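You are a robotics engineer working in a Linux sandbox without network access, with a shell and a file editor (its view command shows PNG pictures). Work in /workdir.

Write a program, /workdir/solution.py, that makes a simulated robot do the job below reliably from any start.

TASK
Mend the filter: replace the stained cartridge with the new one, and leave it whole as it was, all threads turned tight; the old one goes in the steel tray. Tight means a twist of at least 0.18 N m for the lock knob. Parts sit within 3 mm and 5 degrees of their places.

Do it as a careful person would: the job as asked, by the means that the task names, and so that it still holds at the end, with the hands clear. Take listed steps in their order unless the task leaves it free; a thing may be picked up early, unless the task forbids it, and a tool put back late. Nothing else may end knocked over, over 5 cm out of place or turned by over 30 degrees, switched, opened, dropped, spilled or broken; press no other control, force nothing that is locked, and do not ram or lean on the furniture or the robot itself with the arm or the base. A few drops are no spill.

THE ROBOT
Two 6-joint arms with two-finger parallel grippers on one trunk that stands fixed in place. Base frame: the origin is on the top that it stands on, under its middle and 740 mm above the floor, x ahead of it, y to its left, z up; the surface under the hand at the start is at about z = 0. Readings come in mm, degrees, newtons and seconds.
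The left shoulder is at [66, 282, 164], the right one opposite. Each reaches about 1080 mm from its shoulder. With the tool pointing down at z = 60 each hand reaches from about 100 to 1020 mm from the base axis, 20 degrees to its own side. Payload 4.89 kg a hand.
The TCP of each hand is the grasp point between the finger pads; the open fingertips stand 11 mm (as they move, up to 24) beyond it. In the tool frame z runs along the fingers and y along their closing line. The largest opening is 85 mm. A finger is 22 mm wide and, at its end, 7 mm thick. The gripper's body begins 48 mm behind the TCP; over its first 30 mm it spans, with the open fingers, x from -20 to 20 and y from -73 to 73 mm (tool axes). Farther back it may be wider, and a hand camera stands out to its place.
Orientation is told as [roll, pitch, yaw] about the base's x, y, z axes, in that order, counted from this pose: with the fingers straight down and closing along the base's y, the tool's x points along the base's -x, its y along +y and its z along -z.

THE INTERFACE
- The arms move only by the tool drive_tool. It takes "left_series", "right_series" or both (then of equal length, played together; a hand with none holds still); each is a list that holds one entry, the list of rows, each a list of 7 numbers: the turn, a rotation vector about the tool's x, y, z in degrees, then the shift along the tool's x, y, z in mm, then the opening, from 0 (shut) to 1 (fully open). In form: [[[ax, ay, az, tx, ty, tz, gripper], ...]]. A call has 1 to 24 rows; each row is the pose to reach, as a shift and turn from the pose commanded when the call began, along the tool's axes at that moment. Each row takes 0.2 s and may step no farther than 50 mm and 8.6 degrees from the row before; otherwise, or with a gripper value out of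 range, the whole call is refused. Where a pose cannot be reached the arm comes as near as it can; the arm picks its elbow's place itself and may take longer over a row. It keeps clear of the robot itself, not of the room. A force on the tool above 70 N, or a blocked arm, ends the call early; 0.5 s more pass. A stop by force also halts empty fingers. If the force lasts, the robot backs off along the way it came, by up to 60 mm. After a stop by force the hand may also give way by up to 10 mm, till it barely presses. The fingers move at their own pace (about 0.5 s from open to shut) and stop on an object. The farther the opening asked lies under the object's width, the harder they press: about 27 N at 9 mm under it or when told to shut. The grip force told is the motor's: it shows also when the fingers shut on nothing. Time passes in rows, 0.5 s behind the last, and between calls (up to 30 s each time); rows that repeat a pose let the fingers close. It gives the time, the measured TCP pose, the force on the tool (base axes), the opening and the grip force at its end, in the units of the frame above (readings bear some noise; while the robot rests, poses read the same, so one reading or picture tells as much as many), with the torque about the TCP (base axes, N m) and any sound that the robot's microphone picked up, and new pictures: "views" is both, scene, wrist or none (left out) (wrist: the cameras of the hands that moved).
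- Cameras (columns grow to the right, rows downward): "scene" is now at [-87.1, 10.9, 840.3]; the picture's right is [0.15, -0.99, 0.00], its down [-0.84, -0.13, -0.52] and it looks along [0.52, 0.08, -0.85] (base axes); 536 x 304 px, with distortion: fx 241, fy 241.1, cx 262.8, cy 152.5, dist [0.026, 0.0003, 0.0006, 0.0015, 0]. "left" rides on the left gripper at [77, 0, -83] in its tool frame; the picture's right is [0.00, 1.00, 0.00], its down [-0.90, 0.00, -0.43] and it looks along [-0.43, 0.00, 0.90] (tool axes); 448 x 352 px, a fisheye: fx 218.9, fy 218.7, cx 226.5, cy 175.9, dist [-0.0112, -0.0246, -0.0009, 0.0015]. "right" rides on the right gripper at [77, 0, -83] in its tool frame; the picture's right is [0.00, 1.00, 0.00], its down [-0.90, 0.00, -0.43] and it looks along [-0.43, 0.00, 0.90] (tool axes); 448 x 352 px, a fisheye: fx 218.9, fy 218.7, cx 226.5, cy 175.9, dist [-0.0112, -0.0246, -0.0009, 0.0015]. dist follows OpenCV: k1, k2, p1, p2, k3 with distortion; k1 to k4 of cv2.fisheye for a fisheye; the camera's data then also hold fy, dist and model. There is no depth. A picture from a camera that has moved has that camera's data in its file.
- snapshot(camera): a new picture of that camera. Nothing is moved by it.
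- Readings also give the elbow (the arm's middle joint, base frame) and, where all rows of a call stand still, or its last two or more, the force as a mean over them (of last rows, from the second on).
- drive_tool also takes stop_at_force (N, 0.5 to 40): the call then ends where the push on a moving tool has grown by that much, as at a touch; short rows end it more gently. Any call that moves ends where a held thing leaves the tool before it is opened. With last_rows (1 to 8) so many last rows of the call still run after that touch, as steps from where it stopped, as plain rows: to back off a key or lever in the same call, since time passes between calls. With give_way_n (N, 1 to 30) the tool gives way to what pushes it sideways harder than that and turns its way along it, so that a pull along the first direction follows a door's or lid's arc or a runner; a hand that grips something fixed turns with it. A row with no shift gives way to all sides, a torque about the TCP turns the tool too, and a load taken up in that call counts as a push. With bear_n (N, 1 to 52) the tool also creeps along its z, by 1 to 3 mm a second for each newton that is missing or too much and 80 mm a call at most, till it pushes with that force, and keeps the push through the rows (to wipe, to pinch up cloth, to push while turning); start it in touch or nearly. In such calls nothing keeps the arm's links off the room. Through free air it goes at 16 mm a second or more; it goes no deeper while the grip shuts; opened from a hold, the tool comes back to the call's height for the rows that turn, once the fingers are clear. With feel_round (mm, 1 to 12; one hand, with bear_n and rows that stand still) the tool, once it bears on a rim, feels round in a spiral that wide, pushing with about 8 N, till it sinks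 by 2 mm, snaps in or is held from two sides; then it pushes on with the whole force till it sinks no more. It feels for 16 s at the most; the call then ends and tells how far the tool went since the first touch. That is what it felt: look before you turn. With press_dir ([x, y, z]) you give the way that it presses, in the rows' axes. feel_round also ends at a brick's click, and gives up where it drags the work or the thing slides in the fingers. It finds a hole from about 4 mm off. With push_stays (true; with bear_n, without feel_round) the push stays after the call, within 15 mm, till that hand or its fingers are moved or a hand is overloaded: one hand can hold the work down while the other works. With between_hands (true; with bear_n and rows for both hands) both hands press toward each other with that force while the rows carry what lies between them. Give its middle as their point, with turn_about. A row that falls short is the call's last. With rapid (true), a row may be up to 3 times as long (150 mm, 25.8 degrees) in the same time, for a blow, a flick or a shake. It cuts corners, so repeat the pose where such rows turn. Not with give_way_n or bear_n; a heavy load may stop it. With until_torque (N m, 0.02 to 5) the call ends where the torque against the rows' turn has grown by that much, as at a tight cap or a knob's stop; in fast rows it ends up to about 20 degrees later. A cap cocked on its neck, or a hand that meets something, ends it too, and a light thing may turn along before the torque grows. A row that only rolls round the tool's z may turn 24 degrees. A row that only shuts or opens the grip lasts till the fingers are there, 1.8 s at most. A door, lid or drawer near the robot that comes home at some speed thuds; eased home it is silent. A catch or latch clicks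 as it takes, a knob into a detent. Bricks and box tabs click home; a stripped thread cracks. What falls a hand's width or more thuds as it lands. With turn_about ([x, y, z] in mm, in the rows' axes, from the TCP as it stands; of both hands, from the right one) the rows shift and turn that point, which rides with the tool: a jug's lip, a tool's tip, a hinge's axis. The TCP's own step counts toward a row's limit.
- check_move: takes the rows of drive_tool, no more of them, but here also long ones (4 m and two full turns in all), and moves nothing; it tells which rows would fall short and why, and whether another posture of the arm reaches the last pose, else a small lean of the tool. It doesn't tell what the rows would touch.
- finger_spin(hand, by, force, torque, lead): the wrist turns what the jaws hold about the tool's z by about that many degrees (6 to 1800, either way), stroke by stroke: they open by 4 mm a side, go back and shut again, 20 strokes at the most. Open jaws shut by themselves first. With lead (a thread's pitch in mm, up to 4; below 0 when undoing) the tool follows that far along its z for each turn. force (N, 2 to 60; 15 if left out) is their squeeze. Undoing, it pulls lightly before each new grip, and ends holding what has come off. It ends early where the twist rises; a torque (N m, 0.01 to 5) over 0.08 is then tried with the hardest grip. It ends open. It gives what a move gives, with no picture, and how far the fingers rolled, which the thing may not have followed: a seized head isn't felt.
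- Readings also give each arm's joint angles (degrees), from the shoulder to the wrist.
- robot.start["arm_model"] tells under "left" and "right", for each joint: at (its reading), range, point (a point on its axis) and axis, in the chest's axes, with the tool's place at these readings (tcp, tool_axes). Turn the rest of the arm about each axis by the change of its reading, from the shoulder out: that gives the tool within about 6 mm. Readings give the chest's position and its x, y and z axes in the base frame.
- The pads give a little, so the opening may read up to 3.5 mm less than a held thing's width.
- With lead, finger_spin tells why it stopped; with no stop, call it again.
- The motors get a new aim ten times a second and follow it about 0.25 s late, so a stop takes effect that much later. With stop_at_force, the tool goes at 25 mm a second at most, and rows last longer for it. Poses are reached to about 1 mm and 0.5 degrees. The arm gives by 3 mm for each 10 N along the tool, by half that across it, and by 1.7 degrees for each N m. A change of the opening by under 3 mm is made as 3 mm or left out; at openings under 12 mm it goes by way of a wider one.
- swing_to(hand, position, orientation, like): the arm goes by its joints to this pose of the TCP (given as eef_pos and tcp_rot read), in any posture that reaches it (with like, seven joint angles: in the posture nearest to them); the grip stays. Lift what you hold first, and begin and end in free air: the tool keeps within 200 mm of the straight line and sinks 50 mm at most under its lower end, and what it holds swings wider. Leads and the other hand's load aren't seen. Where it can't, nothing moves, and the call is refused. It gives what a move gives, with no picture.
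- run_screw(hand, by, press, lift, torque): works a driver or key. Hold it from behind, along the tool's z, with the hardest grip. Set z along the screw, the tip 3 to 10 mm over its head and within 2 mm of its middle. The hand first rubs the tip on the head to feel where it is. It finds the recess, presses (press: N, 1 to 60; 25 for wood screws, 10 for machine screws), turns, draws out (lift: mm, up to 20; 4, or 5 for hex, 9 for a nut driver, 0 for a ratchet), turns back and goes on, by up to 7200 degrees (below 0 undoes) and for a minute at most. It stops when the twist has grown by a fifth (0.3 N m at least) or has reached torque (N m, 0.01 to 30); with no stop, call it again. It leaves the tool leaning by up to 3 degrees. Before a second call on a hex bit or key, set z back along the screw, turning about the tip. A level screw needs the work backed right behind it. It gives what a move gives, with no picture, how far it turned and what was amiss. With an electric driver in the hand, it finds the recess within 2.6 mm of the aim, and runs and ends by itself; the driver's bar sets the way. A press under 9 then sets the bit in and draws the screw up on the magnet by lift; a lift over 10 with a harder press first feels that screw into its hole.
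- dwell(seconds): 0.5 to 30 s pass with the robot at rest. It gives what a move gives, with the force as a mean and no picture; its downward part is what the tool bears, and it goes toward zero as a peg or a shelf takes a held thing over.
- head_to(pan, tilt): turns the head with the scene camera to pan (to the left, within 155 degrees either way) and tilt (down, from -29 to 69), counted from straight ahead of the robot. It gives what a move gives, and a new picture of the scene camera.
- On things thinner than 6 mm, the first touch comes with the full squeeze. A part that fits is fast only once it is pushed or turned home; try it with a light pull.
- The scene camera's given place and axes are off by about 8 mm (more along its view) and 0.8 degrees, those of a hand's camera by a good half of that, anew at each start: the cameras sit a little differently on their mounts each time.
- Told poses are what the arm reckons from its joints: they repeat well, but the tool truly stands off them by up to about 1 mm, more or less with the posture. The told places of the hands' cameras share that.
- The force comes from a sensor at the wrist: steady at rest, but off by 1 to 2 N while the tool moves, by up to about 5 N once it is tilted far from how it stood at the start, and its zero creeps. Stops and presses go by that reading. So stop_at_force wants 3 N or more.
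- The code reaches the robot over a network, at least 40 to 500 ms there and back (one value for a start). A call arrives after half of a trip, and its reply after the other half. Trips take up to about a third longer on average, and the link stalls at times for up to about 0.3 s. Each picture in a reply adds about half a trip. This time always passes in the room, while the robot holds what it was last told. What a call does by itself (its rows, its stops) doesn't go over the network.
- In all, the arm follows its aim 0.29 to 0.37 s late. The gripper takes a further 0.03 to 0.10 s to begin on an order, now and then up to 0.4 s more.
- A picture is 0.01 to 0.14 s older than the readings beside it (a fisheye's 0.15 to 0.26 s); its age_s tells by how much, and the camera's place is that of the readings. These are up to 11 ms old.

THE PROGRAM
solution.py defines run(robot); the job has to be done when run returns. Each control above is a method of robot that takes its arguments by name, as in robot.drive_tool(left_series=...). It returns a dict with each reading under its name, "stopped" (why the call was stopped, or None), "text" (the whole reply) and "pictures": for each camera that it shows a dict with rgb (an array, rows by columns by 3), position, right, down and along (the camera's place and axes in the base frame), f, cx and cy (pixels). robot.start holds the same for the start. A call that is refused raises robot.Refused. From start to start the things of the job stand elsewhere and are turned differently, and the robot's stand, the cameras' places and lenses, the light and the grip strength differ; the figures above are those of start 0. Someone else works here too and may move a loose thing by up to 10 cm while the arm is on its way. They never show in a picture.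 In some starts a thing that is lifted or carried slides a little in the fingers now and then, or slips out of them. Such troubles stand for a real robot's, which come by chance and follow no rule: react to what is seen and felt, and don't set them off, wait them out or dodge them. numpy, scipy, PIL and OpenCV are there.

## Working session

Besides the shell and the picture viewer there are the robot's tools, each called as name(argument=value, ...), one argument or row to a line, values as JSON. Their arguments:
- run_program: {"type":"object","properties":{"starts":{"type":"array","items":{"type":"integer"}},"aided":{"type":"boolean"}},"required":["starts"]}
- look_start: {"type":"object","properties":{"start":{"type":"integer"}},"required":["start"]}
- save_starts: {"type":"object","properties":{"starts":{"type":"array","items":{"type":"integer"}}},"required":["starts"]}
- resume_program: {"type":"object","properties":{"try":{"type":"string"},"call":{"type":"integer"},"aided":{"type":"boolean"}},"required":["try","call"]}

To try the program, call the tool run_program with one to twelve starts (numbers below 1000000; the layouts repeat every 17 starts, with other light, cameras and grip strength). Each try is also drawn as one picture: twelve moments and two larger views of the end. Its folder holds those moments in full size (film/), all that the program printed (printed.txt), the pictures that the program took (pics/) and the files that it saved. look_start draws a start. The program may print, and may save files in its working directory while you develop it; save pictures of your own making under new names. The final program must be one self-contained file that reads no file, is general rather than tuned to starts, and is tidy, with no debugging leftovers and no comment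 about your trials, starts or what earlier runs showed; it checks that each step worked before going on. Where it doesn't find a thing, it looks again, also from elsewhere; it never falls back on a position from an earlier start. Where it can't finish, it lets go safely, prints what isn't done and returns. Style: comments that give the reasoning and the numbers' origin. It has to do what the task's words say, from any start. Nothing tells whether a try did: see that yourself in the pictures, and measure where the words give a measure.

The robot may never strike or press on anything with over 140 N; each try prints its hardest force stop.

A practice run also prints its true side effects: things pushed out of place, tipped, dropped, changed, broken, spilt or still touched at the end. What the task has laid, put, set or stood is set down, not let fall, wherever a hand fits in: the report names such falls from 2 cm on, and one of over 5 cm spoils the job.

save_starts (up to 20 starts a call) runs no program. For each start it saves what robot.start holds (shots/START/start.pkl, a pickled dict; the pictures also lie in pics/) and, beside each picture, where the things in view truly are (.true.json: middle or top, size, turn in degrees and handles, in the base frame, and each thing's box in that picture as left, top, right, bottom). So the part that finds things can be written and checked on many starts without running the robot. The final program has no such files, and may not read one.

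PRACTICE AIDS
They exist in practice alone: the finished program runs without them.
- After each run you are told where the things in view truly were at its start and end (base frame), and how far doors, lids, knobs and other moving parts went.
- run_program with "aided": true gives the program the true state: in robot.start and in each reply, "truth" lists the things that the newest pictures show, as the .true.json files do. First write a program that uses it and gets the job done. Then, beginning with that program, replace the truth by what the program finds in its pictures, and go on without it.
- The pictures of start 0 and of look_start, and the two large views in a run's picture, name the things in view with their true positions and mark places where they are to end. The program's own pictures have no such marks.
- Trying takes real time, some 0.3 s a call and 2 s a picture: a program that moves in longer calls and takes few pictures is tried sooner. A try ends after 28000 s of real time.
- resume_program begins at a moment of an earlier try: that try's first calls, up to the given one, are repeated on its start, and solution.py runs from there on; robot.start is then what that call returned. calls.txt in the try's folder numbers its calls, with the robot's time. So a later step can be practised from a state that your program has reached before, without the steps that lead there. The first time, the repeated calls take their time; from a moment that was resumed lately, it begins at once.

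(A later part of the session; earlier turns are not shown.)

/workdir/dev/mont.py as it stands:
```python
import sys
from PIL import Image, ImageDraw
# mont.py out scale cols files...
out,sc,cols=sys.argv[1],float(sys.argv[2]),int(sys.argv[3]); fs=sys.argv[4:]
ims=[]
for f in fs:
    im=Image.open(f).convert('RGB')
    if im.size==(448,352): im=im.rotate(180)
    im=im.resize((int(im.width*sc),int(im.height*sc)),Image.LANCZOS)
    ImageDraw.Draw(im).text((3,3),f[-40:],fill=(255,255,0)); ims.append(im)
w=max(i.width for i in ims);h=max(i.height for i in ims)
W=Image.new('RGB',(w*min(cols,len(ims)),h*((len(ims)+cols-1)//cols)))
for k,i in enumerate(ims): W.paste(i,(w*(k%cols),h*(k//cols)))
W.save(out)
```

```bash
cd /workdir; sed -n '/^def run/q;p' dev/aided1.py | sed -n '/^K=/,$p' | head -80; echo; cat runs/014_start3/printed.txt | cut -c1-330 | head -40
```

```text
       t=3.9 p=[397.9, -391.8, 398.0] rot=[0.5, -0.1, 0.1] F=[-0.1, -0.6, 0.0] Mz=0.01 w=85.1 ff=0.0 stopped in row 11 (right hand): the arm was blocked (forearm on something outside); the commanded pose is now the measured one ['the right forearm leant on something, up to 63 N', 'hardest press of base, trunk or arm so far: 54 N
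pull   t=88.9 p=[355.1, 570.1, 186.8] rot=[0.2, 0.0, -147.4] F=[0.5, -0.3, 0.0] Mz=-0.02 w=34.0 ff=36.9  ['hardest press of base, trunk or arm so far: 54 N']
    off lock knob t 88.9 at [355.0, 570.0, 169.0] rel [-0.1, -0.1, -17.8] 18.0 0 [160.0, 179.0] w 34.0
lift   t=89.8 p=[355.1, 569.8, 205.2] rot=[0.2, 0.0, -147.4] F=[-0.3, -0.1, 0.2] Mz=-0.02 w=34.0 ff=37.2  ['hardest press of base, trunk or arm so far: 54 N']
    lifted lock knob t 89.8 at [355.0, 570.0, 188.0] rel [-0.1, 0.2, -17.2] 18.0 0 [179.0, 197.0] w 34.0
carry  t=94.1 p=[390.0, 710.6, 204.7] rot=[-0.2, 0.0, 0.2] F=[-0.1, -0.2, 0.4] Mz=0.0 w=34.0 ff=36.6  ['hardest press of base, trunk or arm so far: 54 N']
    carried lock knob t 94.1 at [390.0, 711.0, 187.0] rel [0.0, 0.4, -17.7] 165.0 0 [178.0, 196.0] w 34.0
down   t=95.6 p=[390.0, 709.3, 41.2] rot=[-0.1, 0.0, 0.2] F=[0.2, 0.0, 0.4] Mz=0.02 w=34.0 ff=37.3  ['hardest press of base, trunk or arm so far: 54 N']
       t=97.2 p=[390.5, 709.8, 26.3] rot=[-0.1, 0.0, 0.2] F=[0.2, 0.7, 1.7] Mz=0.01 w=34.0 ff=36.5 TOUCH ['hardest press of base, trunk or arm so far: 54 N']
    down lock knob t 97.2 at [390.0, 710.0, 9.0] rel [-0.5, 0.2, -17.3] 165.0 0 [0.0, 18.0] w 34.0
    parked lock knob t 99.5 at [390.0, 710.0, 9.0] rel [0.2, 0.0, -66.8] 165.0 0 [0.0, 18.0] w 57.6
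    near filter housing t 103.8 at [355.0, 570.0, 87.0] rel [0.1, -0.1, -102.8] -90.0 0 [24.0, 150.0] w 65.5
grip   t=106.3 p=[355.1, 570.3, 156.3] rot=[-0.1, 0.0, 0.2] F=[-0.4, 0.0, 0.8] Mz=0.02 w=42.0 ff=36.2  ['hardest press of base, trunk or arm so far: 54 N']
    gripped filter housing t 106.3 at [355.0, 570.0, 87.0] rel [-0.1, -0.3, -69.3] -90.0 0 [24.0, 150.0] w 42.0
lift   t=107.5 p=[354.7, 569.9, 230.2] rot=[-0.1, 0.0, 0.2] F=[0.0, 0.1, -1.1] Mz=-0.01 w=42.0 ff=36.7  ['hardest press of base, trunk or arm so far: 54 N']
    half filter housing t 107.5 at [355.0, 570.0, 161.0] rel [0.3, 0.1, -69.2] -90.0 0 [98.0, 224.0] w 42.0
lift   t=108.6 p=[354.6, 569.8, 314.3] rot=[-0.1, 0.0, 0.2] F=[-0.2, 0.5, -1.3] Mz=-0.01 w=42.0 ff=36.4  ['hardest press of base, trunk or arm so far: 54 N']
    lifted filter housing t 108.6 at [354.0, 570.0, 245.0] rel [-0.6, 0.2, -69.3] -90.0 0 [182.0, 308.0] w 42.0
carry  t=110.6 p=[310.3, 800.5, 314.9] rot=[-0.1, -0.1, 0.2] F=[0.1, -0.3, -0.8] Mz=0.0 w=42.0 ff=36.5  ['hardest press of base, trunk or arm so far: 54 N']
    carried filter housing t 110.6 at [310.0, 800.0, 246.0] rel [-0.3, -0.5, -68.9] -90.0 0 [183.0, 309.0] w 42.0
down   t=112.1 p=[310.1, 799.5, 147.1] rot=[0.0, -0.1, 0.2] F=[-0.6, -0.7, -0.4] Mz=0.02 w=42.0 ff=36.8  ['hardest press of base, trunk or arm so far: 54 N']
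       t=113.7 p=[310.2, 800.2, 132.1] rot=[0.0, -0.1, 0.2] F=[-0.1, 0.7, 1.0] Mz=0.02 w=42.0 ff=36.9 TOUCH ['hardest press of base, trunk or arm so far: 54 N']
    down filter housing t 113.7 at [310.0, 800.0, 63.0] rel [-0.2, -0.2, -69.1] -90.0 0 [0.0, 126.0] w 42.0
    parked filter housing t 116.0 at [310.0, 800.0, 63.0] rel [-0.2, 0.1, -119.4] -90.0 0 [0.0, 126.0] w 66.3
    near sealing collar t 120.3 at [355.0, 570.0, 116.0] rel [0.0, -0.4, -53.7] -90.0 0 [107.0, 125.0] w 55.3
grip   t=122.4 p=[354.8, 570.0, 136.5] rot=[0.0, -0.1, 0.2] F=[0.2, -0.2, 0.7] Mz=0.01 w=30.0 ff=36.6  ['heard: pop', 'hardest press of base, trunk or arm so far: 54 N']
    gripped sealing collar t 122.4 at [355.0, 570.0, 116.0] rel [0.2, 0.0, -20.5] -90.0 0 [107.0, 125.0] w 30.0
lift   t=123.5 p=[354.8, 570.2, 204.5] rot=[0.0, -0.1, 0.2] F=[0.1, 0.3, -0.2] Mz=-0.01 w=30.0 ff=37.7  ['hardest press of base, trunk or arm so far: 54 N']
    lifted sealing collar t 123.5 at [355.0, 570.0, 184.0] rel [0.2, -0.2, -20.5] -90.0 0 [175.0, 193.0] w 30.0
carry  t=126.6 p=[181.0, 810.1, 204.5] rot=[0.0, -0.1, 0.2] F=[-0.2, 0.1, 0.6] Mz=0.0 w=30.0 ff=36.7  ['hardest press of base, trunk or arm so far: 54 N']
    carried sealing collar t 126.6 at [181.0, 810.0, 184.0] rel [0.0, -0.1, -20.5] -90.0 0 [175.0, 193.0] w 30.0
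down   t=129.0 p=[179.3, 809.9, 44.1] rot=[0.0, -0.1, 0.2] F=[-0.1, 0.0, 0.6] Mz=0.02 w=30.0 ff=37.0  ['hardest press of base, trunk or arm so far: 54 N']
       t=130.6 p=[180.5, 810.1, 29.1] rot=[0.0, -0.1, 0.2] F=[-0.4, 0.2, 1.7] Mz=0.03 w=30.0 ff=36.6 TOUCH ['hardest press of base, trunk or arm so far: 54 N']
    down sealing collar t 130.6 at [180.0, 810.0, 9.0] rel [-0.5, -0.1, -20.1] -90.0 0 [0.0, 18.0] w 30.0
    parked sealing collar t 132.9 at [180.0, 810.0, 9.0] rel [-0.3, 0.1, -70.0] -90.0 0 [0.0, 18.0] w 53.6
    near stained cartridge t 137.9 at [355.0, 570.0, 70.0] rel [-0.2, -0.1, -54.9] -90.0 0 [32.0, 107.0] w 74.9
       t=139.2 p=[354.9, 569.9, 116.7] rot=[0.1, -0.1, 0.2] F=[0.1, 0.4, 1.1] Mz=0.01 w=74.9 ff=0.1 stopped in row 1 (left hand): the force on the tool passed its limit at 70 N (the readings are from after the stop); the commanded pose is now the measured one ['hardest press of base, trunk or arm so far: 54 N']
grip   t=141.7 p=[355.1, 569.8, 119.0] rot=[-0.1, 0.1, 0.2] F=[-0.2, -0.5, 3.3] Mz=0.01 w=54.0 ff=36.4  ['hardest press of base, trunk or arm so far: 54 N']
    gripped stained cartridge t 141.7 at [355.0, 570.0, 70.0] rel [-0.1, 0.2, -49.0] -90.0 0 [32.0, 107.0] w 54.0
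lift   t=142.9 p=[355.0, 570.1, 189.5] rot=[-0.2, 0.1, 0.2] F=[-0.2, 0.0, -0.9] Mz=-0.01 w=54.0 ff=36.8  ['hardest press of base, trunk or arm so far: 54 N']
```

```bash
cd /workdir; for d in runs/014_start*; do echo == $d; grep -a -i -E "rel|moved|lost" $d/printed.txt | cut -c1-120 | tr '\n' ';' | sed 's/  */ /g' | cut -c1-2300; echo; done | head -c 24000
```

```text
== runs/014_start1
 off lock knob t 90.2 at [355.0, 70.0, 169.0] rel [0.0, 0.0, -17.2] 20.0 0 [160.0, 178.0] w 32.4; lifted lock knob t 91.4 at [355.0, 70.0, 188.0] rel [0.0, -0.1, -16.8] 20.0 0 [179.0, 197.0] w 32.4; carried lock knob t 95.2 at [239.0, 150.0, 184.0] rel [-0.8, 0.9, -21.5] -108.0 1 [175.0, 193.0] w 32.4; down lock knob t 98.5 at [239.0, 151.0, 9.0] rel [-0.6, 0.6, -20.9] -108.0 0 [0.0, 18.0] w 32.4; parked lock knob t 101.2 at [239.0, 151.0, 9.0] rel [-1.4, 0.9, -67.4] -108.0 0 [0.0, 18.0] w 56.4; near filter housing t 105.9 at [355.0, 70.0, 87.0] rel [0.6, 0.0, -103.8] -90.0 0 [24.0, 150.0] w 65.3; gripped filter housing t 109.0 at [355.0, 71.0, 87.0] rel [0.4, 0.3, -68.9] -90.0 0 [24.0, 150.0] w 42.0; half filter housing t 110.4 at [355.0, 70.0, 161.0] rel [0.1, 0.5, -69.2] -90.0 0 [98.0, 224.0] w 42.0; lifted filter housing t 111.8 at [356.0, 70.0, 246.0] rel [0.6, 0.3, -68.6] -90.0 0 [183.0, 309.0] w 42.0; carried filter housing t 113.6 at [300.0, -60.0, 246.0] rel [1.0, 0.6, -68.9] -90.0 0 [183.0, 309.0] w 42.0; down filter housing t 117.1 at [301.0, -60.0, 63.0] rel [0.8, 0.1, -68.8] -90.0 0 [0.0, 126.0] w 42.0; parked filter housing t 119.7 at [301.0, -60.0, 63.0] rel [0.9, 0.1, -119.4] -90.0 0 [0.0, 126.0] w 66.0; near sealing collar t 124.0 at [355.0, 70.0, 116.0] rel [-0.1, -0.3, -54.3] -90.0 0 [107.0, 125.0] w 55.2; gripped sealing collar t 126.5 at [355.0, 70.0, 116.0] rel [-0.6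, 0.1, -20.2] -90.0 0 [107.0, 125.0] w 30.0; lifted sealing collar t 127.9 at [354.0, 70.0, 185.0] rel [-0.3, 0.0, -19.8] -90.0 0 [176.0, 194.0] w 30.0; carried sealing collar t 130.0 at [399.0, -130.0, 185.0] rel [-1.2, 0.2, -19.4] -90.0 0 [176.0, 194.0] w 30.0; down sealing collar t 133.5 at [399.0, -129.0, 9.0] rel [-0.9, 0.8, -19.7] -90.0 0 [0.0, 18.0] w 30.0; parked sealing collar t 136.2 at [399.0, -129.0, 9.0] rel [-1.0, 1.2, -69.9] -90.0 0 [0.0, 18.0] w 53.5; near stained cartridge t 141.2 at [355.0, 70.0, 70.0] rel [-0.2, 0.1, -55.1] -90.0 0 [32.0, 107.0] w 75.6; gripped stained cartridge t 145.8 at [355.0, 70.0, 70.0] rel [-0.2, 0.3, -48.4] -90.0 0 [32.0, 107.0] w 54.0; half stained cartridge t 147.2 at [354.0, 71.0, 141.0] rel [-0.8, 0.6, -49.3] -90.0 0 [104.0, 179.0] w 54.0; lifted stained cartridge t 148.5 at [354.0, 71.0, 219.0] rel [-0.3, 0.6, -49.1] -90.0 0 [18

== runs/014_start10
 off lock knob t 104.6 at [355.0, 70.0, 169.0] rel [-0.1, 0.3, -17.5] 20.0 0 [160.0, 178.0] w 32.4; lifted lock knob t 106.4 at [355.0, 70.0, 188.0] rel [0.0, 0.2, -16.8] 20.0 0 [179.0, 197.0] w 32.4; carried lock knob t 111.2 at [329.0, -69.0, 188.0] rel [-0.2, 0.7, -17.6] -109.0 0 [179.0, 197.0] w 32.4; down lock knob t 115.7 at [330.0, -69.0, 11.0] rel [-0.3, 0.7, -12.8] -108.0 0 [2.0, 20.0] w 32.0; parked lock knob t 119.4 at [330.0, -69.0, 9.0] rel [-0.2, 0.5, -66.7] -108.0 0 [0.0, 18.0] w 55.9; near filter housing t 125.3 at [355.0, 70.0, 87.0] rel [-0.2, 0.4, -103.1] -90.0 0 [24.0, 150.0] w 65.1; gripped filter housing t 129.1 at [355.0, 70.0, 87.0] rel [0.2, 0.0, -69.5] -90.0 0 [24.0, 150.0] w 42.1; half filter housing t 131.1 at [355.0, 70.0, 160.0] rel [0.3, 0.2, -69.6] -90.0 0 [97.0, 223.0] w 42.1; lifted filter housing t 133.1 at [356.0, 70.0, 245.0] rel [0.7, 0.0,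 -70.0] -90.0 0 [182.0, 308.0] w 42.1; carried filter housing t 135.6 at [180.0, 111.0, 245.0] rel [0.1, 0.4, -69.7] -90.0 0 [182.0, 308.0] w 42.1; down filter housing t 139.9 at [180.0, 110.0, 63.0] rel [0.2, 0.3, -69.3] -90.0 0 [0.0, 126.0] w 42.1; parked filter housing t 143.5 at [180.0, 110.0, 63.0] rel [0.6, 0.2, -119.0] -90.0 0 [0.0, 126.0] w 66.5; near sealing collar t 149.0 at [355.0, 70.0, 116.0] rel [0.7, -0.2, -54.3] -90.0 0 [107.0, 125.0] w 55.2; gripped sealing collar t 152.4 at [355.0, 70.0, 116.0] rel [0.0, 0.3, -20.9] -90.0 0 [107.0, 125.0] w 29.9; lifted sealing collar t 154.4 at [355.0, 70.0, 184.0] rel [0.3, 0.0, -20.5] -90.0 0 [175.0, 193.0] w 29.9; carried sealing collar t 157.3 at [210.0, -110.0, 185.0] rel [0.0, -0.2, -20.2] -90.0 0 [176.0, 194.0] w 29.9; down sealing collar t 161.6 at [211.0, -110.0, 9.0] rel [0.6, 0.3, -20.3] -90.0 0 [0.0, 18.0] w 29.9; parked sealing collar t 165.3 at [211.0, -110.0, 9.0] rel [1.0, -0.7, -70.2] -90.0 0 [0.0, 18.0] w 54.1; near stained cartridge t 171.8 at [355.0, 70.0, 70.0] rel [-0.4, 0.5, -55.2] -90.0 0 [32.0, 107.0] w 74.8; gripped stained cartridge t 177.3 at [355.0, 70.0, 70.0] rel [-0.2, 0.2, -48.4] -90.0 0 [32.0, 107.0] w 54.1; half stained cartridge t 179.3 at [354.0, 70.0, 141.0] rel [-0.7, -0.2, -49.0] -90.0 0 [104.0, 179.0] w 54.1; lifted stained cartridge t 181.3 at [354.0, 70.0, 219.0] rel [-0.5, -0.1, -49.3] -90.0 0

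== runs/014_start11
 off lock knob t 105.3 at [355.0, 70.0, 170.0] rel [0.1, 0.2, -16.4] 20.0 0 [161.0, 179.0] w 32.5; lifted lock knob t 107.1 at [355.0, 70.0, 188.0] rel [0.2, 0.0, -17.3] 20.0 0 [179.0, 197.0] w 32.5; carried lock knob t 111.8 at [240.0, -9.0, 188.0] rel [0.6, 0.6, -17.2] -108.0 0 [179.0, 197.0] w 32.5; down lock knob t 116.0 at [240.0, -9.0, 9.0] rel [-0.7, 0.6, -17.4] -108.0 0 [0.0, 18.0] w 32.5; parked lock knob t 119.5 at [240.0, -9.0, 9.0] rel [0.4, 1.4, -67.2] -108.0 0 [0.0, 18.0] w 56.4; near filter housing t 125.2 at [355.0, 70.0, 87.0] rel [-0.1, 0.0, -103.4] -90.0 0 [24.0, 150.0] w 65.5; gripped filter housing t 129.0 at [355.0, 70.0, 87.0] rel [0.5, 0.1, -68.9] -90.0 0 [24.0, 150.0] w 42.0; half filter housing t 131.1 at [356.0, 70.0, 161.0] rel [0.7, 0.4, -68.8] -90.0 0 [98.0, 224.0] w 42.0; lifted filter housing t 133.1 at [355.0, 70.0, 246.0] rel [0.0, 0.1, -68.7] -90.0 0 [183.0, 309.0] w 42.0; carried filter housing t 135.4 at [241.0, 151.0, 246.0] rel [0.7, 0.4, -68.9] -90.0 0 [183.0, 309.0] w 42.0; down filter housing t 139.7 at [241.0, 150.0, 64.0] rel [0.4, 0.2, -67.8] -90.0 0 [0.0, 127.0] w 42.0; parked filter housing t 143.2 at [241.0, 150.0, 63.0] rel [1.3, -0.2, -119.0] -90.0 0 [0.0, 126.0] w 66.3; near sealing collar t 148.6 at [355.0, 70.0, 116.0] rel [0.5, -0.1, -54.0] -90.0 0 [107.0, 125.0] w 55.3; gripped sealing collar t 152.4 at [355.0, 70.0, 116.0] rel [0.4, -0.1, -20.5] -90.0 0 [107.0, 125.0] w 30.0; lifted sealing collar t 154.3 at [355.0, 70.0, 185.0] rel [-0.1, -0.3, -19.9] -90.0 1 [175.0, 194.0] w 30.0; carried sealing collar t 156.8 at [370.0, -100.0, 185.0] rel [0.0, 0.4, -19.7] -90.0 1 [175.0, 194.0] w 30.0; down sealing collar t 161.0 at [370.0, -100.0, 9.0] rel [0.0, 0.1, -20.0] -90.0 0 [0.0, 18.0] w 30.0; parked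 sealing collar t 164.6 at [370.0, -100.0, 9.0] rel [0.4, -0.2, -69.7] -90.0 0 [0.0, 18.0] w 54.0; near stained cartridge t 170.5 at [355.0, 70.0, 70.0] rel [-0.4, 0.1, -54.8] -90.0 0 [32.0, 107.0] w 74.9; gripped stained cartridge t 176.0 at [355.0, 70.0, 70.0] rel [-0.1, -0.4, -48.5] -90.0 0 [32.0, 107.0] w 54.0; half stained cartridge t 177.9 at [355.0, 70.0, 141.0] rel [0.1, -0.2, -48.4] -90.0 0 [103.0, 178.0] w 54.0; lifted stained cartridge t 179.8 at [355.0, 70.0, 219.0] rel [0.2, 0.5, -48.9] -90.0 0 [181.

== runs/014_start12
 off lock knob t 99.7 at [355.0, 70.0, 169.0] rel [-0.1, -0.5, -17.2] 21.0 0 [160.0, 178.0] w 32.4; lifted lock knob t 101.2 at [355.0, 70.0, 189.0] rel [-0.1, -0.3, -16.9] 21.0 0 [180.0, 198.0] w 32.4; carried lock knob t 105.3 at [220.0, 30.0, 188.0] rel [0.6, 0.5, -17.0] -108.0 0 [179.0, 197.0] w 32.4; down lock knob t 109.1 at [220.0, 30.0, 9.0] rel [-0.5, -0.2, -17.2] -108.0 0 [0.0, 18.0] w 32.4; parked lock knob t 112.2 at [220.0, 30.0, 9.0] rel [0.2, 0.3, -67.3] -108.0 0 [0.0, 18.0] w 56.9; near filter housing t 117.4 at [355.0, 70.0, 87.0] rel [0.3, -0.1, -103.3] -90.0 0 [24.0, 150.0] w 65.5; gripped filter housing t 120.8 at [355.0, 70.0, 87.0] rel [0.3, -0.1, -69.0] -90.0 0 [24.0, 150.0] w 42.1; half filter housing t 122.4 at [355.0, 70.0, 161.0] rel [-0.2, 0.3, -69.0] -90.0 0 [98.0, 224.0] w 42.1; lifted filter housing t 124.1 at [355.0, 70.0, 246.0] rel [0.2, 0.1, -69.4] -90.0 0 [183.0, 309.0] w 42.1; carried filter housing t 126.5 at [390.0, -110.0, 246.0] rel [0.1, 0.4, -68.6] -90.0 0 [183.0, 309.0] w 42.1; down filter housing t 130.3 at [391.0, -110.0, 63.0] rel [0.4, -0.4, -68.9] -90.0 0 [0.0, 126.0] w 42.1; parked filter housing t 133.4 at [391.0, -110.0, 63.0] rel [1.2, -0.4, -118.8] -90.0 0 [0.0, 126.0] w 66.3; near sealing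 collar t 138.6 at [355.0, 70.0, 116.0] rel [0.0, 0.0, -54.2] -90.0 0 [107.0, 125.0] w 55.8; gripped sealing collar t 141.5 at [355.0, 70.0, 116.0] rel [0.1, 0.2, -20.3] -90.0 0 [107.0, 125.0] w 30.0; lifted sealing collar t 143.1 at [355.0, 70.0, 185.0] rel [0.0, 0.1, -20.3] -90.0 0 [176.0, 194.0] w 30.0; carried sealing collar t 145.4 at [170.0, 140.0, 185.0] rel [-0.2, -0.2, -19.6] -90.0 0 [176.0, 194.0] w 30.0; down sealing collar t 149.3 at [170.0, 140.0, 9.0] rel [0.1, -0.2, -19.8] -90.0 0 [0.0, 18.0] w 30.0; parked sealing collar t 152.4 at [170.0, 140.0, 9.0] rel [0.1, 0.1, -69.7] -90.0 0 [0.0, 18.0] w 53.8; near stained cartridge t 158.0 at [355.0, 70.0, 70.0] rel [0.3, 0.4, -55.2] -90.0 0 [32.0, 107.0] w 74.9; gripped stained cartridge t 162.9 at [355.0, 70.0, 70.0] rel [-0.1, 0.1, -48.8] -90.0 0 [32.0, 107.0] w 53.8; half stained cartridge t 164.5 at [355.0, 70.0, 140.0] rel [0.4, -0.3, -49.5] -90.0 0 [103.0, 178.0] w 53.8; lifted stained cartridge t 166.2 at [355.0, 70.0, 219.0] rel [0.2, -0.2, -48.9] -90.0 0 [

== runs/014_start14
 off lock knob t 95.0 at [355.0, 70.0, 169.0] rel [0.7, -0.3, -17.2] 20.0 0 [160.0, 178.0] w 32.4; lifted lock knob t 96.3 at [356.0, 70.0, 188.0] rel [0.6, -0.1, -17.3] 20.0 0 [179.0, 197.0] w 32.4; carried lock knob t 100.3 at [240.0, -11.0, 188.0] rel [0.8, -0.2, -17.1] -109.0 0 [179.0, 197.0] w 32.4; down lock knob t 104.1 at [241.0, -11.0, 9.0] rel [0.4, -0.8, -17.1] -109.0 0 [0.0, 18.0] w 32.4; parked lock knob t 107.1 at [241.0, -11.0, 9.0] rel [1.2, -0.7, -67.3] -109.0 0 [0.0, 18.0] w 56.4; near filter housing t 112.1 at [355.0, 70.0, 87.0] rel [0.2, -0.1, -103.4] -90.0 0 [24.0, 150.0] w 65.1; gripped filter housing t 114.8 at [355.0, 70.0, 87.0] rel [-0.1, 0.1, -69.5] -90.0 0 [24.0, 150.0] w 42.1; half filter housing t 116.4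 at [354.0, 70.0, 160.0] rel [-0.4, -0.1, -69.8] -90.0 0 [97.0, 223.0] w 42.1; lifted filter housing t 117.9 at [355.0, 70.0, 246.0] rel [0.0, 0.1, -68.9] -90.0 0 [183.0, 309.0] w 42.1; carried filter housing t 120.0 at [379.0, 210.0, 246.0] rel [-0.9, 0.2, -68.9] -90.0 0 [183.0, 309.0] w 42.1; down filter housing t 123.6 at [380.0, 210.0, 63.0] rel [0.0, 0.4, -69.3] -90.0 0 [0.0, 126.0] w 42.1; parked filter housing t 126.7 at [380.0, 209.0, 63.0] rel [0.3, -1.4, -118.8] -90.0 0 [0.0, 126.0] w 66.0; near sealing collar t 131.3 at [355.0, 70.0, 116.0] rel [-0.9, -0.5, -54.0] -90.0 0 [107.0, 125.0] w 55.2; gripped sealing collar t 134.1 at [355.0, 69.0, 116.0] rel [0.1, -0.7, -19.9] -90.0 0 [107.0, 125.0] w 29.9; lifted sealing collar t 135.6 at [355.0, 70.0, 185.0] rel [0.2, -0.4, -19.8] -90.0 0 [176.0, 194.0] w 29.9; carried sealing collar t 137.6 at [340.0, -81.0, 186.0] rel [0.0, -0.4, -19.5] -90.0 0 [177.0, 195.0] w 29.9; down sealing collar t 141.3 at [341.0, -80.0, 9.0] rel [0.3, -0.2, -19.7] -90.0 0 [0.0, 18.0] w 29.9; parked sealing collar t 144.2 at [341.0, -80.0, 9.0] rel [1.0, -0.2, -69.9] -90.0 0 [0.0, 18.0] w 53.6; near stained cartridge t 149.4 at [355.0, 70.0, 70.0] rel [-0.1, 0.4, -54.4] -90.0 0 [32.0, 107.0] w 74.8; gripped stained cartridge t 154.2 at [355.0, 69.0, 70.0] rel [-0.2, -0.6, -47.6] -90.0 0 [32.0, 107.0] w 54.1; half stained cartridge t 155.8 at [355.0, 70.0, 142.0] rel [-0.1, -0.4, -48.0] -90.0 0 [104.0, 179.0] w 54.1; lifted stained cartridge t 157.3 at [355.0, 70.0, 220.0] rel [-0.2, -0.4, -48.4] -9

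== runs/014_start15
 off lock knob t 106.9 at [355.0, 70.0, 169.0] rel [0.4, -0.1, -17.1] 20.0 0 [160.0, 178.0] w 32.4; lifted lock knob t 108.7 at [356.0, 70.0, 188.0] rel [0.6, -0.1, -16.8] 20.0 0 [179.0, 197.0] w 32.4; carried lock knob t 113.5 at [240.0, -10.0, 188.0] rel [-0.2, 0.2, -17.5] -108.0 0 [179.0, 197.0] w 32.4; down lock knob t 117.9 at [240.0, -11.0, 9.0] rel [-0.2, 0.1, -17.1] -108.0 0 [0.0, 18.0] w 32.4; parked lock knob t 121.4 at [240.0, -11.0, 9.0] rel [-0.2, -0.8, -67.1] -108.0 0 [0.0, 18.0] w 56.4; near filter housing t 127.3 at [355.0, 70.0, 87.0] rel [0.1, 0.0, -102.8] -90.0 0 [24.0, 150.0] w 65.6; gripped filter housing t 131.3 at [355.0, 69.0, 87.0] rel [0.0, -0.7, -69.2] -90.0 0 [24.0, 150.0] w 42.0; half filter housing t 133.4 at [355.0, 70.0, 161.0] rel [0.0, -0.1, -68.5] -90.0 0 [98.0, 224.0] w 42.0; lifted filter housing t 135.5 at [355.0, 70.0, 246.0] rel [-0.2, -0.2, -69.2] -90.0 0 [183.0, 309.0] w 42.0; carried filter housing t 137.9 at [190.0, 100.0, 246.0] rel [-0.1, 0.0, -69.5] -90.0 0 [183.0, 309.0] w 42.0; down filter housing t 142.2 at [190.0, 100.0, 63.0] rel [0.0, 0.1, -69.1] -90.0 0 [0.0, 126.0] w 42.0; parked filter housing t 145.8 at [190.0, 100.0, 63.0] rel [0.2, 0.0, -119.2] -90.0 0 [0.0, 126.0] w 66.4; near sealing collar t 151.3 at [355.0, 70.0, 116.0] rel [0.5, -0.1, -54.6] -90.0 0 [107.0, 125.0] w 55.2; gripped sealing collar t 154.6 at [355.0, 70.0, 116.0] rel [0.3, -0.2, -19.9] -90.0 0 [107.0, 125.0] w 30.0; lifted sealing collar t 156.5 at [355.0, 70.0, 185.0] rel [-0.2, 0.2, -19.6] -90.0 0 [176.0, 194.0] w 30.0; carried sealing collar t 159.4 at [250.0, -130.0, 186.0] rel [-0.1, 0.1, -19.9] -90.0 0 [177.0, 195.0] w 30.0; down sealing collar t 163.8 at [250.0, -131.0, 9.0] rel [-0.3, -0.4, -19.6] -90.0 0 [0.0, 18.0]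 w 30.0; parked sealing collar t 167.4 at [250.0, -131.0, 9.0] rel [-0.1, -1.9, -69.7] -90.0 0 [0.0, 18.0] w 54.0; near stained cartridge t 174.0 at [355.0, 70.0, 70.0] rel [-0.5, -0.2, -55.0] -90.0 0 [32.0, 107.0] w 74.8; gripped stained cartridge t 179.7 at [355.0, 70.0, 70.0] rel [0.0, -0.4, -48.3] -90.0 0 [32.0, 107.0] w 54.0; half stained cartridge t 181.7 at [355.0, 70.0, 141.0] rel [0.6, -0.5, -48.0] -90.0 0 [103.0, 178.0] w 54.0; lifted stained cartridge t 183.7 at [355.0, 70.0, 220.0] rel [-0.4, 0.3, -48.5

== runs/014_start16
 off lock knob t 86.2 at [355.0, 70.0, 170.0] rel [0.0, -0.3, -17.1] 20.0 0 [161.0, 179.0] w 32.3; lifted lock knob t 87.2 at [355.0, 70.0, 188.0] rel [0.0, 0.1, -17.2] 20.0 0 [179.0, 197.0] w 32.3; carried lock knob t 90.7 at [239.0, -11.0, 188.0] rel [-0.2, -0.3, -17.0] -109.0 0 [178.0, 197.0] w 32.3; down lock knob t 93.8 at [240.0, -10.0, 9.0] rel [-0.4, -0.2, -17.2] -109.0 0 [0.0, 18.0] w 32.3; parked lock knob t 96.4 at [240.0, -10.0, 9.0] rel [-0.3, -0.4, -67.6] -109.0 0 [0.0, 18.0] w 56.4; near filter housing t 100.6 at [355.0, 70.0, 87.0] rel [0.3, 1.0, -102.9] -90.0 0 [24.0, 150.0] w 65.7; gripped filter housing t 103.2 at [355.0, 70.0, 87.0] rel [-0.3, -0.4, -69.4] -90.0 0 [24.0, 150.0] w 41.9; half filter housing t 104.4 at [355.0, 70.0, 161.0] rel [-0.2, 0.3, -69.1] -90.0 0 [98.0, 224.0] w 41.9; lifted filter housing t 105.5 at [355.0, 70.0, 246.0] rel [0.1, -0.1, -69.0] -90.0 0 [183.0, 309.0] w 41.9; carried filter housing t 107.2 at [389.0, 210.0, 245.0] rel [-0.8, 0.0, -69.4] -90.0 0 [182.0, 308.0] w 41.9; down filter housing t 110.3 at [390.0, 210.0, 63.0] rel [-0.3, 0.3, -69.4] -90.0 0 [0.0, 126.0] w 41.9; parked filter housing t 112.7 at [390.0, 210.0, 63.0] rel [-0.1, -0.3, -118.8] -90.0 0 [0.0, 126.0] w 66.3; near sealing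 collar t 116.5 at [355.0, 70.0, 116.0] rel [-0.5, -0.4, -54.3] -90.0 0 [107.0, 125.0] w 55.1; gripped sealing collar t 119.1 at [355.0, 70.0, 116.0] rel [0.3, -0.2, -20.6] -90.0 0 [107.0, 125.0] w 30.0; lifted sealing collar t 120.3 at [355.0, 70.0, 185.0] rel [0.1, -0.1, -19.6] -90.0 0 [175.0, 194.0] w 30.0; carried sealing collar t 122.2 at [271.0, -130.0, 184.0] rel [0.5, 0.3, -20.7] -90.0 0 [175.0, 193.0] w 30.0; down sealing collar t 125.3 at [269.0, -130.0, 9.0] rel [-0.2, 0.0, -20.2] -90.0 0 [0.0, 18.0] w 30.0; parked sealing collar t 127.7 at [269.0, -130.0, 9.0] rel [-1.5, -0.3, -70.2] -90.0 0 [0.0, 18.0] w 54.1; near stained cartridge t 132.3 at [355.0, 70.0, 70.0] rel [-0.2, 0.4, -55.2] -90.0 0 [32.0, 107.0] w 74.9; gripped stained cartridge t 136.3 at [355.0, 70.0, 70.0] rel [-0.1, -0.3, -48.1] -90.0 0 [32.0, 107.0] w 54.1; half stained cartridge t 137.4 at [355.0, 70.0, 142.0] rel [0.0, 0.2, -47.9] -90.0 0 [104.0, 179.0] w 54.1; lifted stained cartridge t 138.6 at [355.0, 70.0, 220.0] rel [0.3, -0.1, -48.2] -

== runs/014_start2
 off lock knob t 98.5 at [355.0, 70.0, 169.0] rel [0.0, 0.3, -17.8] 21.0 0 [160.0, 178.0] w 32.4; lifted lock knob t 99.9 at [355.0, 70.0, 187.0] rel [-0.2, -0.2, -17.7] 21.0 0 [178.0, 196.0] w 32.4; carried lock knob t 104.1 at [240.0, -9.0, 188.0] rel [0.5, 1.1, -17.2] -108.0 0 [179.0, 197.0] w 32.4; down lock knob t 107.8 at [240.0, -10.0, 9.0] rel [-0.2, 0.6, -17.1] -108.0 0 [0.0, 18.0] w 32.4; parked lock knob t 110.9 at [240.0, -10.0, 9.0] rel [0.0, -0.6, -66.9] -108.0 0 [0.0, 18.0] w 56.4; near filter housing t 116.1 at [355.0, 70.0, 87.0] rel [-0.1, -0.1, -103.7] -90.0 0 [24.0, 150.0] w 65.5; gripped filter housing t 119.6 at [355.0, 70.0, 87.0] rel [0.4, 0.6, -69.0] -90.0 0 [24.0, 150.0] w 42.0; half filter housing t 121.2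 at [356.0, 70.0, 161.0] rel [0.8, 0.3, -69.1] -90.0 0 [98.0, 224.0] w 42.0; lifted filter housing t 122.8 at [355.0, 71.0, 246.0] rel [0.6, 0.7, -69.5] -90.0 0 [183.0, 309.0] w 42.0; carried filter housing t 124.9 at [241.0, 150.0, 245.0] rel [0.5, -0.7, -69.1] -90.0 0 [182.0, 308.0] w 42.0; down filter housing t 128.8 at [240.0, 150.0, 63.0] rel [0.0, 0.9, -69.1] -90.0 0 [0.0, 126.0] w 42.0; parked filter housing t 131.8 at [240.0, 150.0, 63.0] rel [-0.3, -0.2, -119.1] -90.0 0 [0.0, 126.0] w 66.5; near sealing collar t 136.6 at [355.0, 70.0, 116.0] rel [0.5, -1.0, -54.0] -90.0 0 [107.0, 125.0] w 55.2; gripped sealing collar t 139.4 at [355.0, 70.0, 116.0] rel [0.2, 0.3, -20.7] -90.0 0 [107.0, 125.0] w 30.0; lifted sealing collar t 141.1 at [355.0, 71.0, 184.0] rel [-0.4, 0.9, -20.4] -90.0 1 [175.0, 193.0] w 30.0; carried sealing collar t 143.3 at [280.0, -130.0, 185.0] rel [-0.1, 0.5, -20.5] -90.0 1 [176.0, 194.0] w 30.0; down sealing collar t 147.1 at [281.0, -129.0, 9.0] rel [0.7, 0.9, -20.2] -90.0 0 [0.0, 18.0] w 30.0; parked sealing collar t 150.2 at [281.0, -129.0, 9.0] rel [1.1, 1.2, -70.2] -90.0 0 [0.0, 18.0] w 54.0; near stained cartridge t 155.7 at [355.0, 70.0, 70.0] rel [-0.1, 0.8, -55.1] -90.0 0 [32.0, 107.0] w 74.8; gripped stained cartridge t 160.7 at [355.0, 71.0, 70.0] rel [-0.3, 0.7, -48.4] -90.0 0 [32.0, 107.0] w 54.0; half stained cartridge t 162.4 at [355.0, 70.0, 141.0] rel [0.3, 0.3, -49.1] -90.0 0 [104.0, 179.0] w 54.0; lifted stained cartridge t 164.0 at [355.0, 70.0, 219.0] rel [0.6, 0.2, -49.0] -90.0 0 [18

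== runs/014_start3
 off lock knob t 88.9 at [355.0, 570.0, 169.0] rel [-0.1, -0.1, -17.8] 18.0 0 [160.0, 179.0] w 34.0; lifted lock knob t 89.8 at [355.0, 570.0, 188.0] rel [-0.1, 0.2, -17.2] 18.0 0 [179.0, 197.0] w 34.0; carried lock knob t 94.1 at [390.0, 711.0, 187.0] rel [0.0, 0.4, -17.7] 165.0 0 [178.0, 196.0] w 34.0; down lock knob t 97.2 at [390.0, 710.0, 9.0] rel [-0.5, 0.2, -17.3] 165.0 0 [0.0, 18.0] w 34.0; parked lock knob t 99.5 at [390.0, 710.0, 9.0] rel [0.2, 0.0, -66.8] 165.0 0 [0.0, 18.0] w 57.6; near filter housing t 103.8 at [355.0, 570.0, 87.0] rel [0.1, -0.1, -102.8] -90.0 0 [24.0, 150.0] w 65.5; gripped filter housing t 106.3 at [355.0, 570.0, 87.0] rel [-0.1, -0.3, -69.3] -90.0 0 [24.0, 150.0] w 42.0; half filter housing t 107.5 at [355.0, 570.0, 161.0] rel [0.3, 0.1, -69.2] -90.0 0 [98.0, 224.0] w 42.0; lifted filter housing t 108.6 at [354.0, 570.0, 245.0] rel [-0.6, 0.2, -69.3] -90.0 0 [182.0, 308.0] w 42.0; carried filter housing t 110.6 at [310.0, 800.0, 246.0] rel [-0.3, -0.5, -68.9] -90.0 0 [183.0, 309.0] w 42.0; down filter housing t 113.7 at [310.0, 800.0, 63.0] rel [-0.2, -0.2, -69.1] -90.0 0 [0.0, 126.0] w 42.0; parked filter housing t 116.0 at [310.0, 800.0, 63.0] rel [-0.2, 0.1, -119.4] -90.0 0 [0.0, 126.0] w 66.3; near sealing collar t 120.3 at [355.0, 570.0, 116.0] rel [0.0, -0.4, -53.7] -90.0 0 [107.0, 125.0] w 55.3; gripped sealing collar t 122.4 at [355.0, 570.0, 116.0] rel [0.2, 0.0, -20.5] -90.0 0 [107.0, 125.0] w 30.0; lifted sealing collar t 123.5 at [355.0, 570.0, 184.0] rel [0.2, -0.2, -20.5] -90.0 0 [175.0, 193.0] w 30.0; carried sealing collar t 126.6 at [181.0, 810.0, 184.0] rel [0.0, -0.1, -20.5] -90.0 0 [175.0, 193.0] w 30.0; down sealing collar t 130.6 at [180.0, 810.0, 9.0] rel [-0.5, -0.1, -20.1] -90.0 0 [0.0, 18.0] w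 30.0; parked sealing collar t 132.9 at [180.0, 810.0, 9.0] rel [-0.3, 0.1, -70.0] -90.0 0 [0.0, 18.0] w 53.6; near stained cartridge t 137.9 at [355.0, 570.0, 70.0] rel [-0.2, -0.1, -54.9] -90.0 0 [32.0, 107.0] w 74.9; gripped stained cartridge t 141.7 at [355.0, 570.0, 70.0] rel [-0.1, 0.2, -49.0] -90.0 0 [32.0, 107.0] w 54.0; half stained cartridge t 142.9 at [355.0, 570.0, 140.0] rel [0.0, -0.1, -49.5] -90.0 0 [103.0, 178.0] w 54.0; lifted stained cartridge t 144.0 at [355.0, 570.0, 219.0] rel [-0.6, -0.2, -4

== runs/014_start4
 off lock knob t 94.8 at [355.0, 70.0, 170.0] rel [-0.1, -0.1, -17.0] 20.0 0 [161.0, 179.0] w 32.4; lifted lock knob t 96.2 at [355.0, 70.0, 187.0] rel [0.2, -0.1, -17.3] 20.0 0 [178.0, 196.0] w 32.4; carried lock knob t 100.2 at [239.0, -10.0, 189.0] rel [-0.9, -0.1, -16.4] -109.0 0 [180.0, 198.0] w 32.4; down lock knob t 103.8 at [240.0, -11.0, 9.0] rel [-0.3, -0.1, -16.8] -109.0 0 [0.0, 18.0] w 32.4; parked lock knob t 107.0 at [240.0, -11.0, 9.0] rel [0.0, -0.7, -67.0] -109.0 0 [0.0, 18.0] w 56.4; near filter housing t 111.9 at [355.0, 70.0, 87.0] rel [0.2, 0.3, -103.1] -90.0 0 [24.0, 150.0] w 65.3; gripped filter housing t 114.4 at [355.0, 70.0, 87.0] rel [-0.1, -0.4, -69.4] -90.0 0 [24.0, 150.0] w 42.0; half filter housing t 115.9 at [355.0, 70.0, 161.0] rel [-0.2, 0.0, -69.0] -90.0 0 [98.0, 224.0] w 42.0; lifted filter housing t 117.5 at [355.0, 69.0, 246.0] rel [0.0, -0.8, -69.1] -90.0 0 [183.0, 309.0] w 42.0; carried filter housing t 119.7 at [170.0, 89.0, 245.0] rel [0.7, -0.4, -69.5] -90.0 0 [182.0, 308.0] w 42.0; down filter housing t 123.3 at [170.0, 90.0, 63.0] rel [-0.1, 0.0, -69.3] -90.0 0 [0.0, 126.0] w 42.0; parked filter housing t 126.2 at [170.0, 90.0, 63.0] rel [0.1, -0.2, -119.4] -90.0 0 [0.0, 126.0] w 66.0; near sealing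 collar t 131.0 at [355.0, 70.0, 116.0] rel [0.0, 0.1, -53.7] -90.0 0 [107.0, 125.0] w 55.2; gripped sealing collar t 133.5 at [355.0, 70.0, 116.0] rel [0.2, -0.1, -20.8] -90.0 0 [107.0, 125.0] w 30.0; lifted sealing collar t 135.0 at [355.0, 70.0, 184.0] rel [0.3, -0.2, -20.8] -90.0 0 [175.0, 193.0] w 30.0; carried sealing collar t 137.2 at [270.0, -130.0, 184.0] rel [0.2, 0.5, -20.2] -90.0 0 [175.0, 193.0] w 30.0; down sealing collar t 140.9 at [270.0, -130.0, 9.0] rel [-0.5, 0.0, -20.4] -90.0 0 [0.0, 18.0] w 30.0; parked sealing collar t 143.8 at [270.0, -130.0, 9.0] rel [-0.3, -0.2, -69.8] -90.0 0 [0.0, 18.0] w 53.5; near stained cartridge t 149.2 at [355.0, 70.0, 70.0] rel [0.3, 0.1, -55.7] -90.0 0 [32.0, 107.0] w 75.6; gripped stained cartridge t 153.9 at [355.0, 69.0, 70.0] rel [0.3, -0.6, -49.2] -90.0 0 [32.0, 107.0] w 54.0; half stained cartridge t 155.4 at [355.0, 70.0, 140.0] rel [0.2, -0.4, -49.2] -90.0 0 [102.0, 177.0] w 54.0; lifted stained cartridge t 156.9 at [355.0, 69.0, 218.0] rel [-0.3, -0.5, -49.7] -90

== runs/014_start7
 off lock knob t 91.3 at [305.0, 470.0, 169.0] rel [0.0, -0.2, -17.6] 21.0 0 [160.0, 179.0] w 33.1; lifted lock knob t 92.3 at [305.0, 470.0, 188.0] rel [0.0, -0.1, -17.0] 21.0 0 [179.0, 197.0] w 33.1; carried lock knob t 97.0 at [219.0, 210.0, 188.0] rel [-0.2, -0.3, -17.5] 175.0 0 [179.0, 197.0] w 33.1; down lock knob t 100.2 at [220.0, 210.0, 9.0] rel [-0.4, 0.2, -16.7] 176.0 0 [0.0, 18.0] w 32.8; parked lock knob t 102.7 at [220.0, 210.0, 9.0] rel [0.0, -0.2, -67.7] 176.0 0 [0.0, 18.0] w 56.9; near filter housing t 107.7 at [305.0, 470.0, 87.0] rel [0.0, -0.2, -103.4] -90.0 0 [24.0, 150.0] w 64.7; gripped filter housing t 110.4 at [305.0, 470.0, 87.0] rel [-0.2, 0.5, -68.5] -90.0 0 [24.0, 150.0] w 42.1; half filter housing t 111.6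 at [305.0, 470.0, 16
```

```bash
cd /workdir; cat > dev/slides.py <<'E'
import re,glob,sys,numpy as np
for d in sorted(glob.glob(sys.argv[1])):
    L=open(d+'/printed.txt',errors='ignore').read().split('\n'); last={}; out=[]; pos={}
    for l in L:
        m=re.match(r'\s+(\w+) ([a-z ]+) t ([\d.]+) at (\[.*?\]) rel (\[.*?\]) (\S+) (\S+) (\[.*?\]) w (\S+)',l)
        if not m: continue
        tag,n,t,at,rel,yaw,tilt,ft,w=m.groups(); rel=np.array(eval(rel)); at=np.array(eval(at))
        if tag in('off','gripped'): last[n]=rel
        elif tag in('lifted','half','carried','down','over') and n in last:
            if np.abs(rel-last[n]).max()>2 or float(tilt)>2: out.append(f'{n}:{tag} d={np.round(rel-last[n],1)} tilt {tilt}')
            last[n]=rel
        if tag=='parked': pos[n]=at
        if tag in('around','near') and n in pos and np.abs(at-pos[n]).max()>3: out.append(f'MOVED {n} {pos[n]}->{at} t{t}'); pos[n]=at
    print(d,out, [l[:150] for l in L if 'limit at' in l or 'blocked' in l])
E
python3 dev/slides.py 'runs/014_*'; sed -n '/^def run/q;p' dev/aided1.py | sed -n '/^def note/,$p' | head -60
```

```text
runs/014_start1 ['lock knob:carried d=[-0.8  1.  -4.7] tilt 1', 'MOVED sealing collar [ 399. -129.    9.]->[ 400. -183.    9.] t191.6'] []
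runs/014_start10 ['lock knob:down d=[-0.1  0.   4.8] tilt 0'] []
runs/014_start11 [] []
runs/014_start12 [] []
runs/014_start14 [] []
runs/014_start15 [] []
runs/014_start16 [] []
runs/014_start2 [] []
runs/014_start3 [] ['       t=3.9 p=[397.9, -391.8, 398.0] rot=[0.5, -0.1, 0.1] F=[-0.1, -0.6, 0.0] Mz=0.01 w=85.1 ff=0.0 stopped in row 11 (right hand): the arm was block', '       t=139.2 p=[354.9, 569.9, 116.7] rot=[0.1, -0.1, 0.2] F=[0.1, 0.4, 1.1] Mz=0.01 w=74.9 ff=0.1 stopped in row 1 (left hand): the force on the too']
runs/014_start4 [] []
runs/014_start7 [] []
runs/014_start8 ['MOVED sealing collar [ 300. -120.    9.]->[ 328. -164.    9.] t184.1'] []
def note(r):
    for t in r.get('truth') or []:
        n=t['name']
        if n=='filter scrap': n=T; t=dict(t,centre=[*t['top'][:2],14])
        if n in (N,C,H,K,O,T): W[n]=t
cnt=[0]
def see(a,name,*names):
    cnt[0]+=1
    r=look(a,f'{cnt[0]:02d}_{name}'); note(r)
    for n in names:
        t=truth(r,n)
        if t: print('   ',name,n,'t',a.r['t'],'at',t['centre'],'rel',np.round(np.array(t['centre'])-a.pos,1).tolist(),t['yaw'],t.get('tilt'),t.get('foot_top_z'),'w',a.width)
        else: print('   ',name,n,'unseen')
def held(a,n,name):
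    see(a,name,n)
    if a.width<10:
        print('LOST',n,a.r['text'][-200:]); a.go(a.aim+[0,0,10],g=85,hold=5); a.go([a.aim[0],a.aim[1],330],hold=2); see(a,'lost',n); raise Lost()
def xy(n): return np.array(W[n]['centre'][:2],float)
def at(p,z): return [p[0],p[1],z]
def spot(F,taken):
    best=None
    for x in range(130,int(F[0])+50,10):
        for y in range(int(F[1])-260,int(F[1])+330,10):
            p=np.array([x,y],float)
            if np.hypot(x-60,y-420)<260 or np.hypot(x,y)<170: continue
            c=min([np.linalg.norm(p-F)-65,np.linalg.norm(p-xy(T))-90,np.linalg.norm(p-xy(N))-40,np.linalg.norm(p-F-[77,-60])-50]+[np.linalg.norm(p-q)-45 for q in taken])
            s=min(c,75)-0.05*np.linalg.norm(p-F)
            if best is None or s>best[0]: best=(s,p)
    return best[1]
def put(a,n,p,z,top):
    a.go(at(p,top),tag='carry'); held(a,n,'carried')
    a.go(at(p,z+15),tag='down'); a.go(at(p,z-10),stop_at_force=4); held(a,n,'down')
    a.go(g=a.width+24); a.go(at(p,z+50),hold=1); see(a,'parked',n); a.go(at(p,240))
def take(a,n,z,w):
    for h in (240,z+90,z+35):
        p=xy(n); a.go(at(p,max(h,a.aim[2] if np.linalg.norm(a.aim[:2]-p)>10 else 0)),g=w+24,hold=1); see(a,'near',n)
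    p=xy(n); a.go(at(p,z+35)); a.go(at(p,z),hold=1); see(a,'around',n); a.go(g=0,tag='grip'); held(a,n,'gripped')
    return p
```

```bash
cd /workdir; ls runs/014_start3 | head -80 | tr '\n' ' '; ls runs/014_start3/film; python3 dev/mont.py /tmp/m.png 1.6 2 shots/3/pics/*scene.png shots/3/pics/*right.png shots/3/pics/*left.png; cat shots/3/pics/*right.true.json | head -c 1500
```

```text
01_survey.pkl 02_survey.pkl 03_survey.pkl 04_cal.pkl 05_cal.pkl 06_cal.pkl 07_cal.pkl 08_cal.pkl 09_off.pkl 10_lifted.pkl 11_carried.pkl 12_down.pkl 13_parked.pkl 14_near.pkl 15_gripped.pkl 16_half.pkl 17_lifted.pkl 18_carried.pkl 19_down.pkl 20_parked.pkl 21_near.pkl 22_gripped.pkl 23_lifted.pkl 24_carried.pkl 25_down.pkl 26_parked.pkl 27_near.pkl 28_gripped.pkl 29_half.pkl 30_lifted.pkl 31_tray.pkl 32_carried.pkl 33_down.pkl 34_parked.pkl 35_near.pkl 36_near.pkl 37_near.pkl 38_around.pkl 39_gripped.pkl 40_half.pkl 41_lifted.pkl 42_over.pkl 43_in.pkl 44_after.pkl 45_near.pkl 46_near.pkl 47_near.pkl 48_around.pkl 49_gripped.pkl 50_lifted.pkl 51_over.pkl 52_in.pkl calls.txt film film.png pics printed.txt solution.py 00_0s.png
01_19s.png
02_33s.png
03_53s.png
04_73s.png
05_84s.png
06_101s.png
07_112s.png
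08_134s.png
09_159s.png
10_176s.png
11_200s.png
{"time_s": 0.0, "things": [{"name": "new cartridge", "centre": [309.0, 360.0, 38.0], "size": [54.0, 54.0, 75.0], "yaw": 13.0, "tilt": 0, "foot_top_z": [0.0, 75.0], "box": [349, 77, 390, 112]}, {"name": "filter housing", "centre": [355.0, 570.0, 87.0], "size": [78.0, 78.0, 126.0], "yaw": -90.0, "tilt": 0, "foot_top_z": [24.0, 150.0], "box": [405, 106, 450, 152]}, {"name": "lock knob", "centre": [355.0, 570.0, 159.0], "size": [34.0, 32.0, 18.0], "yaw": -90.0, "tilt": 0, "foot_top_z": [150.0, 168.0], "box": [442, 130, 453, 149]}, {"name": "stained cartridge", "centre": [355.0, 570.0, 70.0], "size": [54.0, 54.0, 75.0], "yaw": -90.0, "tilt": 0, "foot_top_z": [32.0, 107.0], "box": [410, 113, 439, 144]}, {"name": "filter scrap", "top": [227.0, 651.0, 4.0], "size": [124.0, 124.0], "yaw": -94.0}, {"name": "press frame", "centre": [395.0, -20.0, 62.0], "size": [224.0, 130.0, 124.0], "yaw": -90.0, "tilt": 0, "foot_top_z": [0.0, 124.0], "box": [131, 91, 251, 156]}, {"name": "leaflet", "centre": [614.0, -20.0, 133.0], "size": [420.0, 193.0, 265.0], "yaw": -90.0, "tilt": 0, "foot_top_z": [0.0, 265.0], "box": [87, 175, 319, 310]}, {"name": "leaflet", "centre": [606.0, 493.0, 133.0], "size": [420.0, 193.0, 265.0], "yaw": -91.0, "tilt": 0, "foot_top_z": [0.0, 265.0], "box": [303, 171, 458, 306]}, {"name": "enamel dish", "centre": [415.0, 195.0, 25.0], "size": [130.0, 85.0, 50.0], "yaw": -90.0, "tilt": 0, "foot_top_z": [0.0, 50.0], "box": [264, 111, 334, 158]}, {"name": "yoke bar", "centre": [
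```

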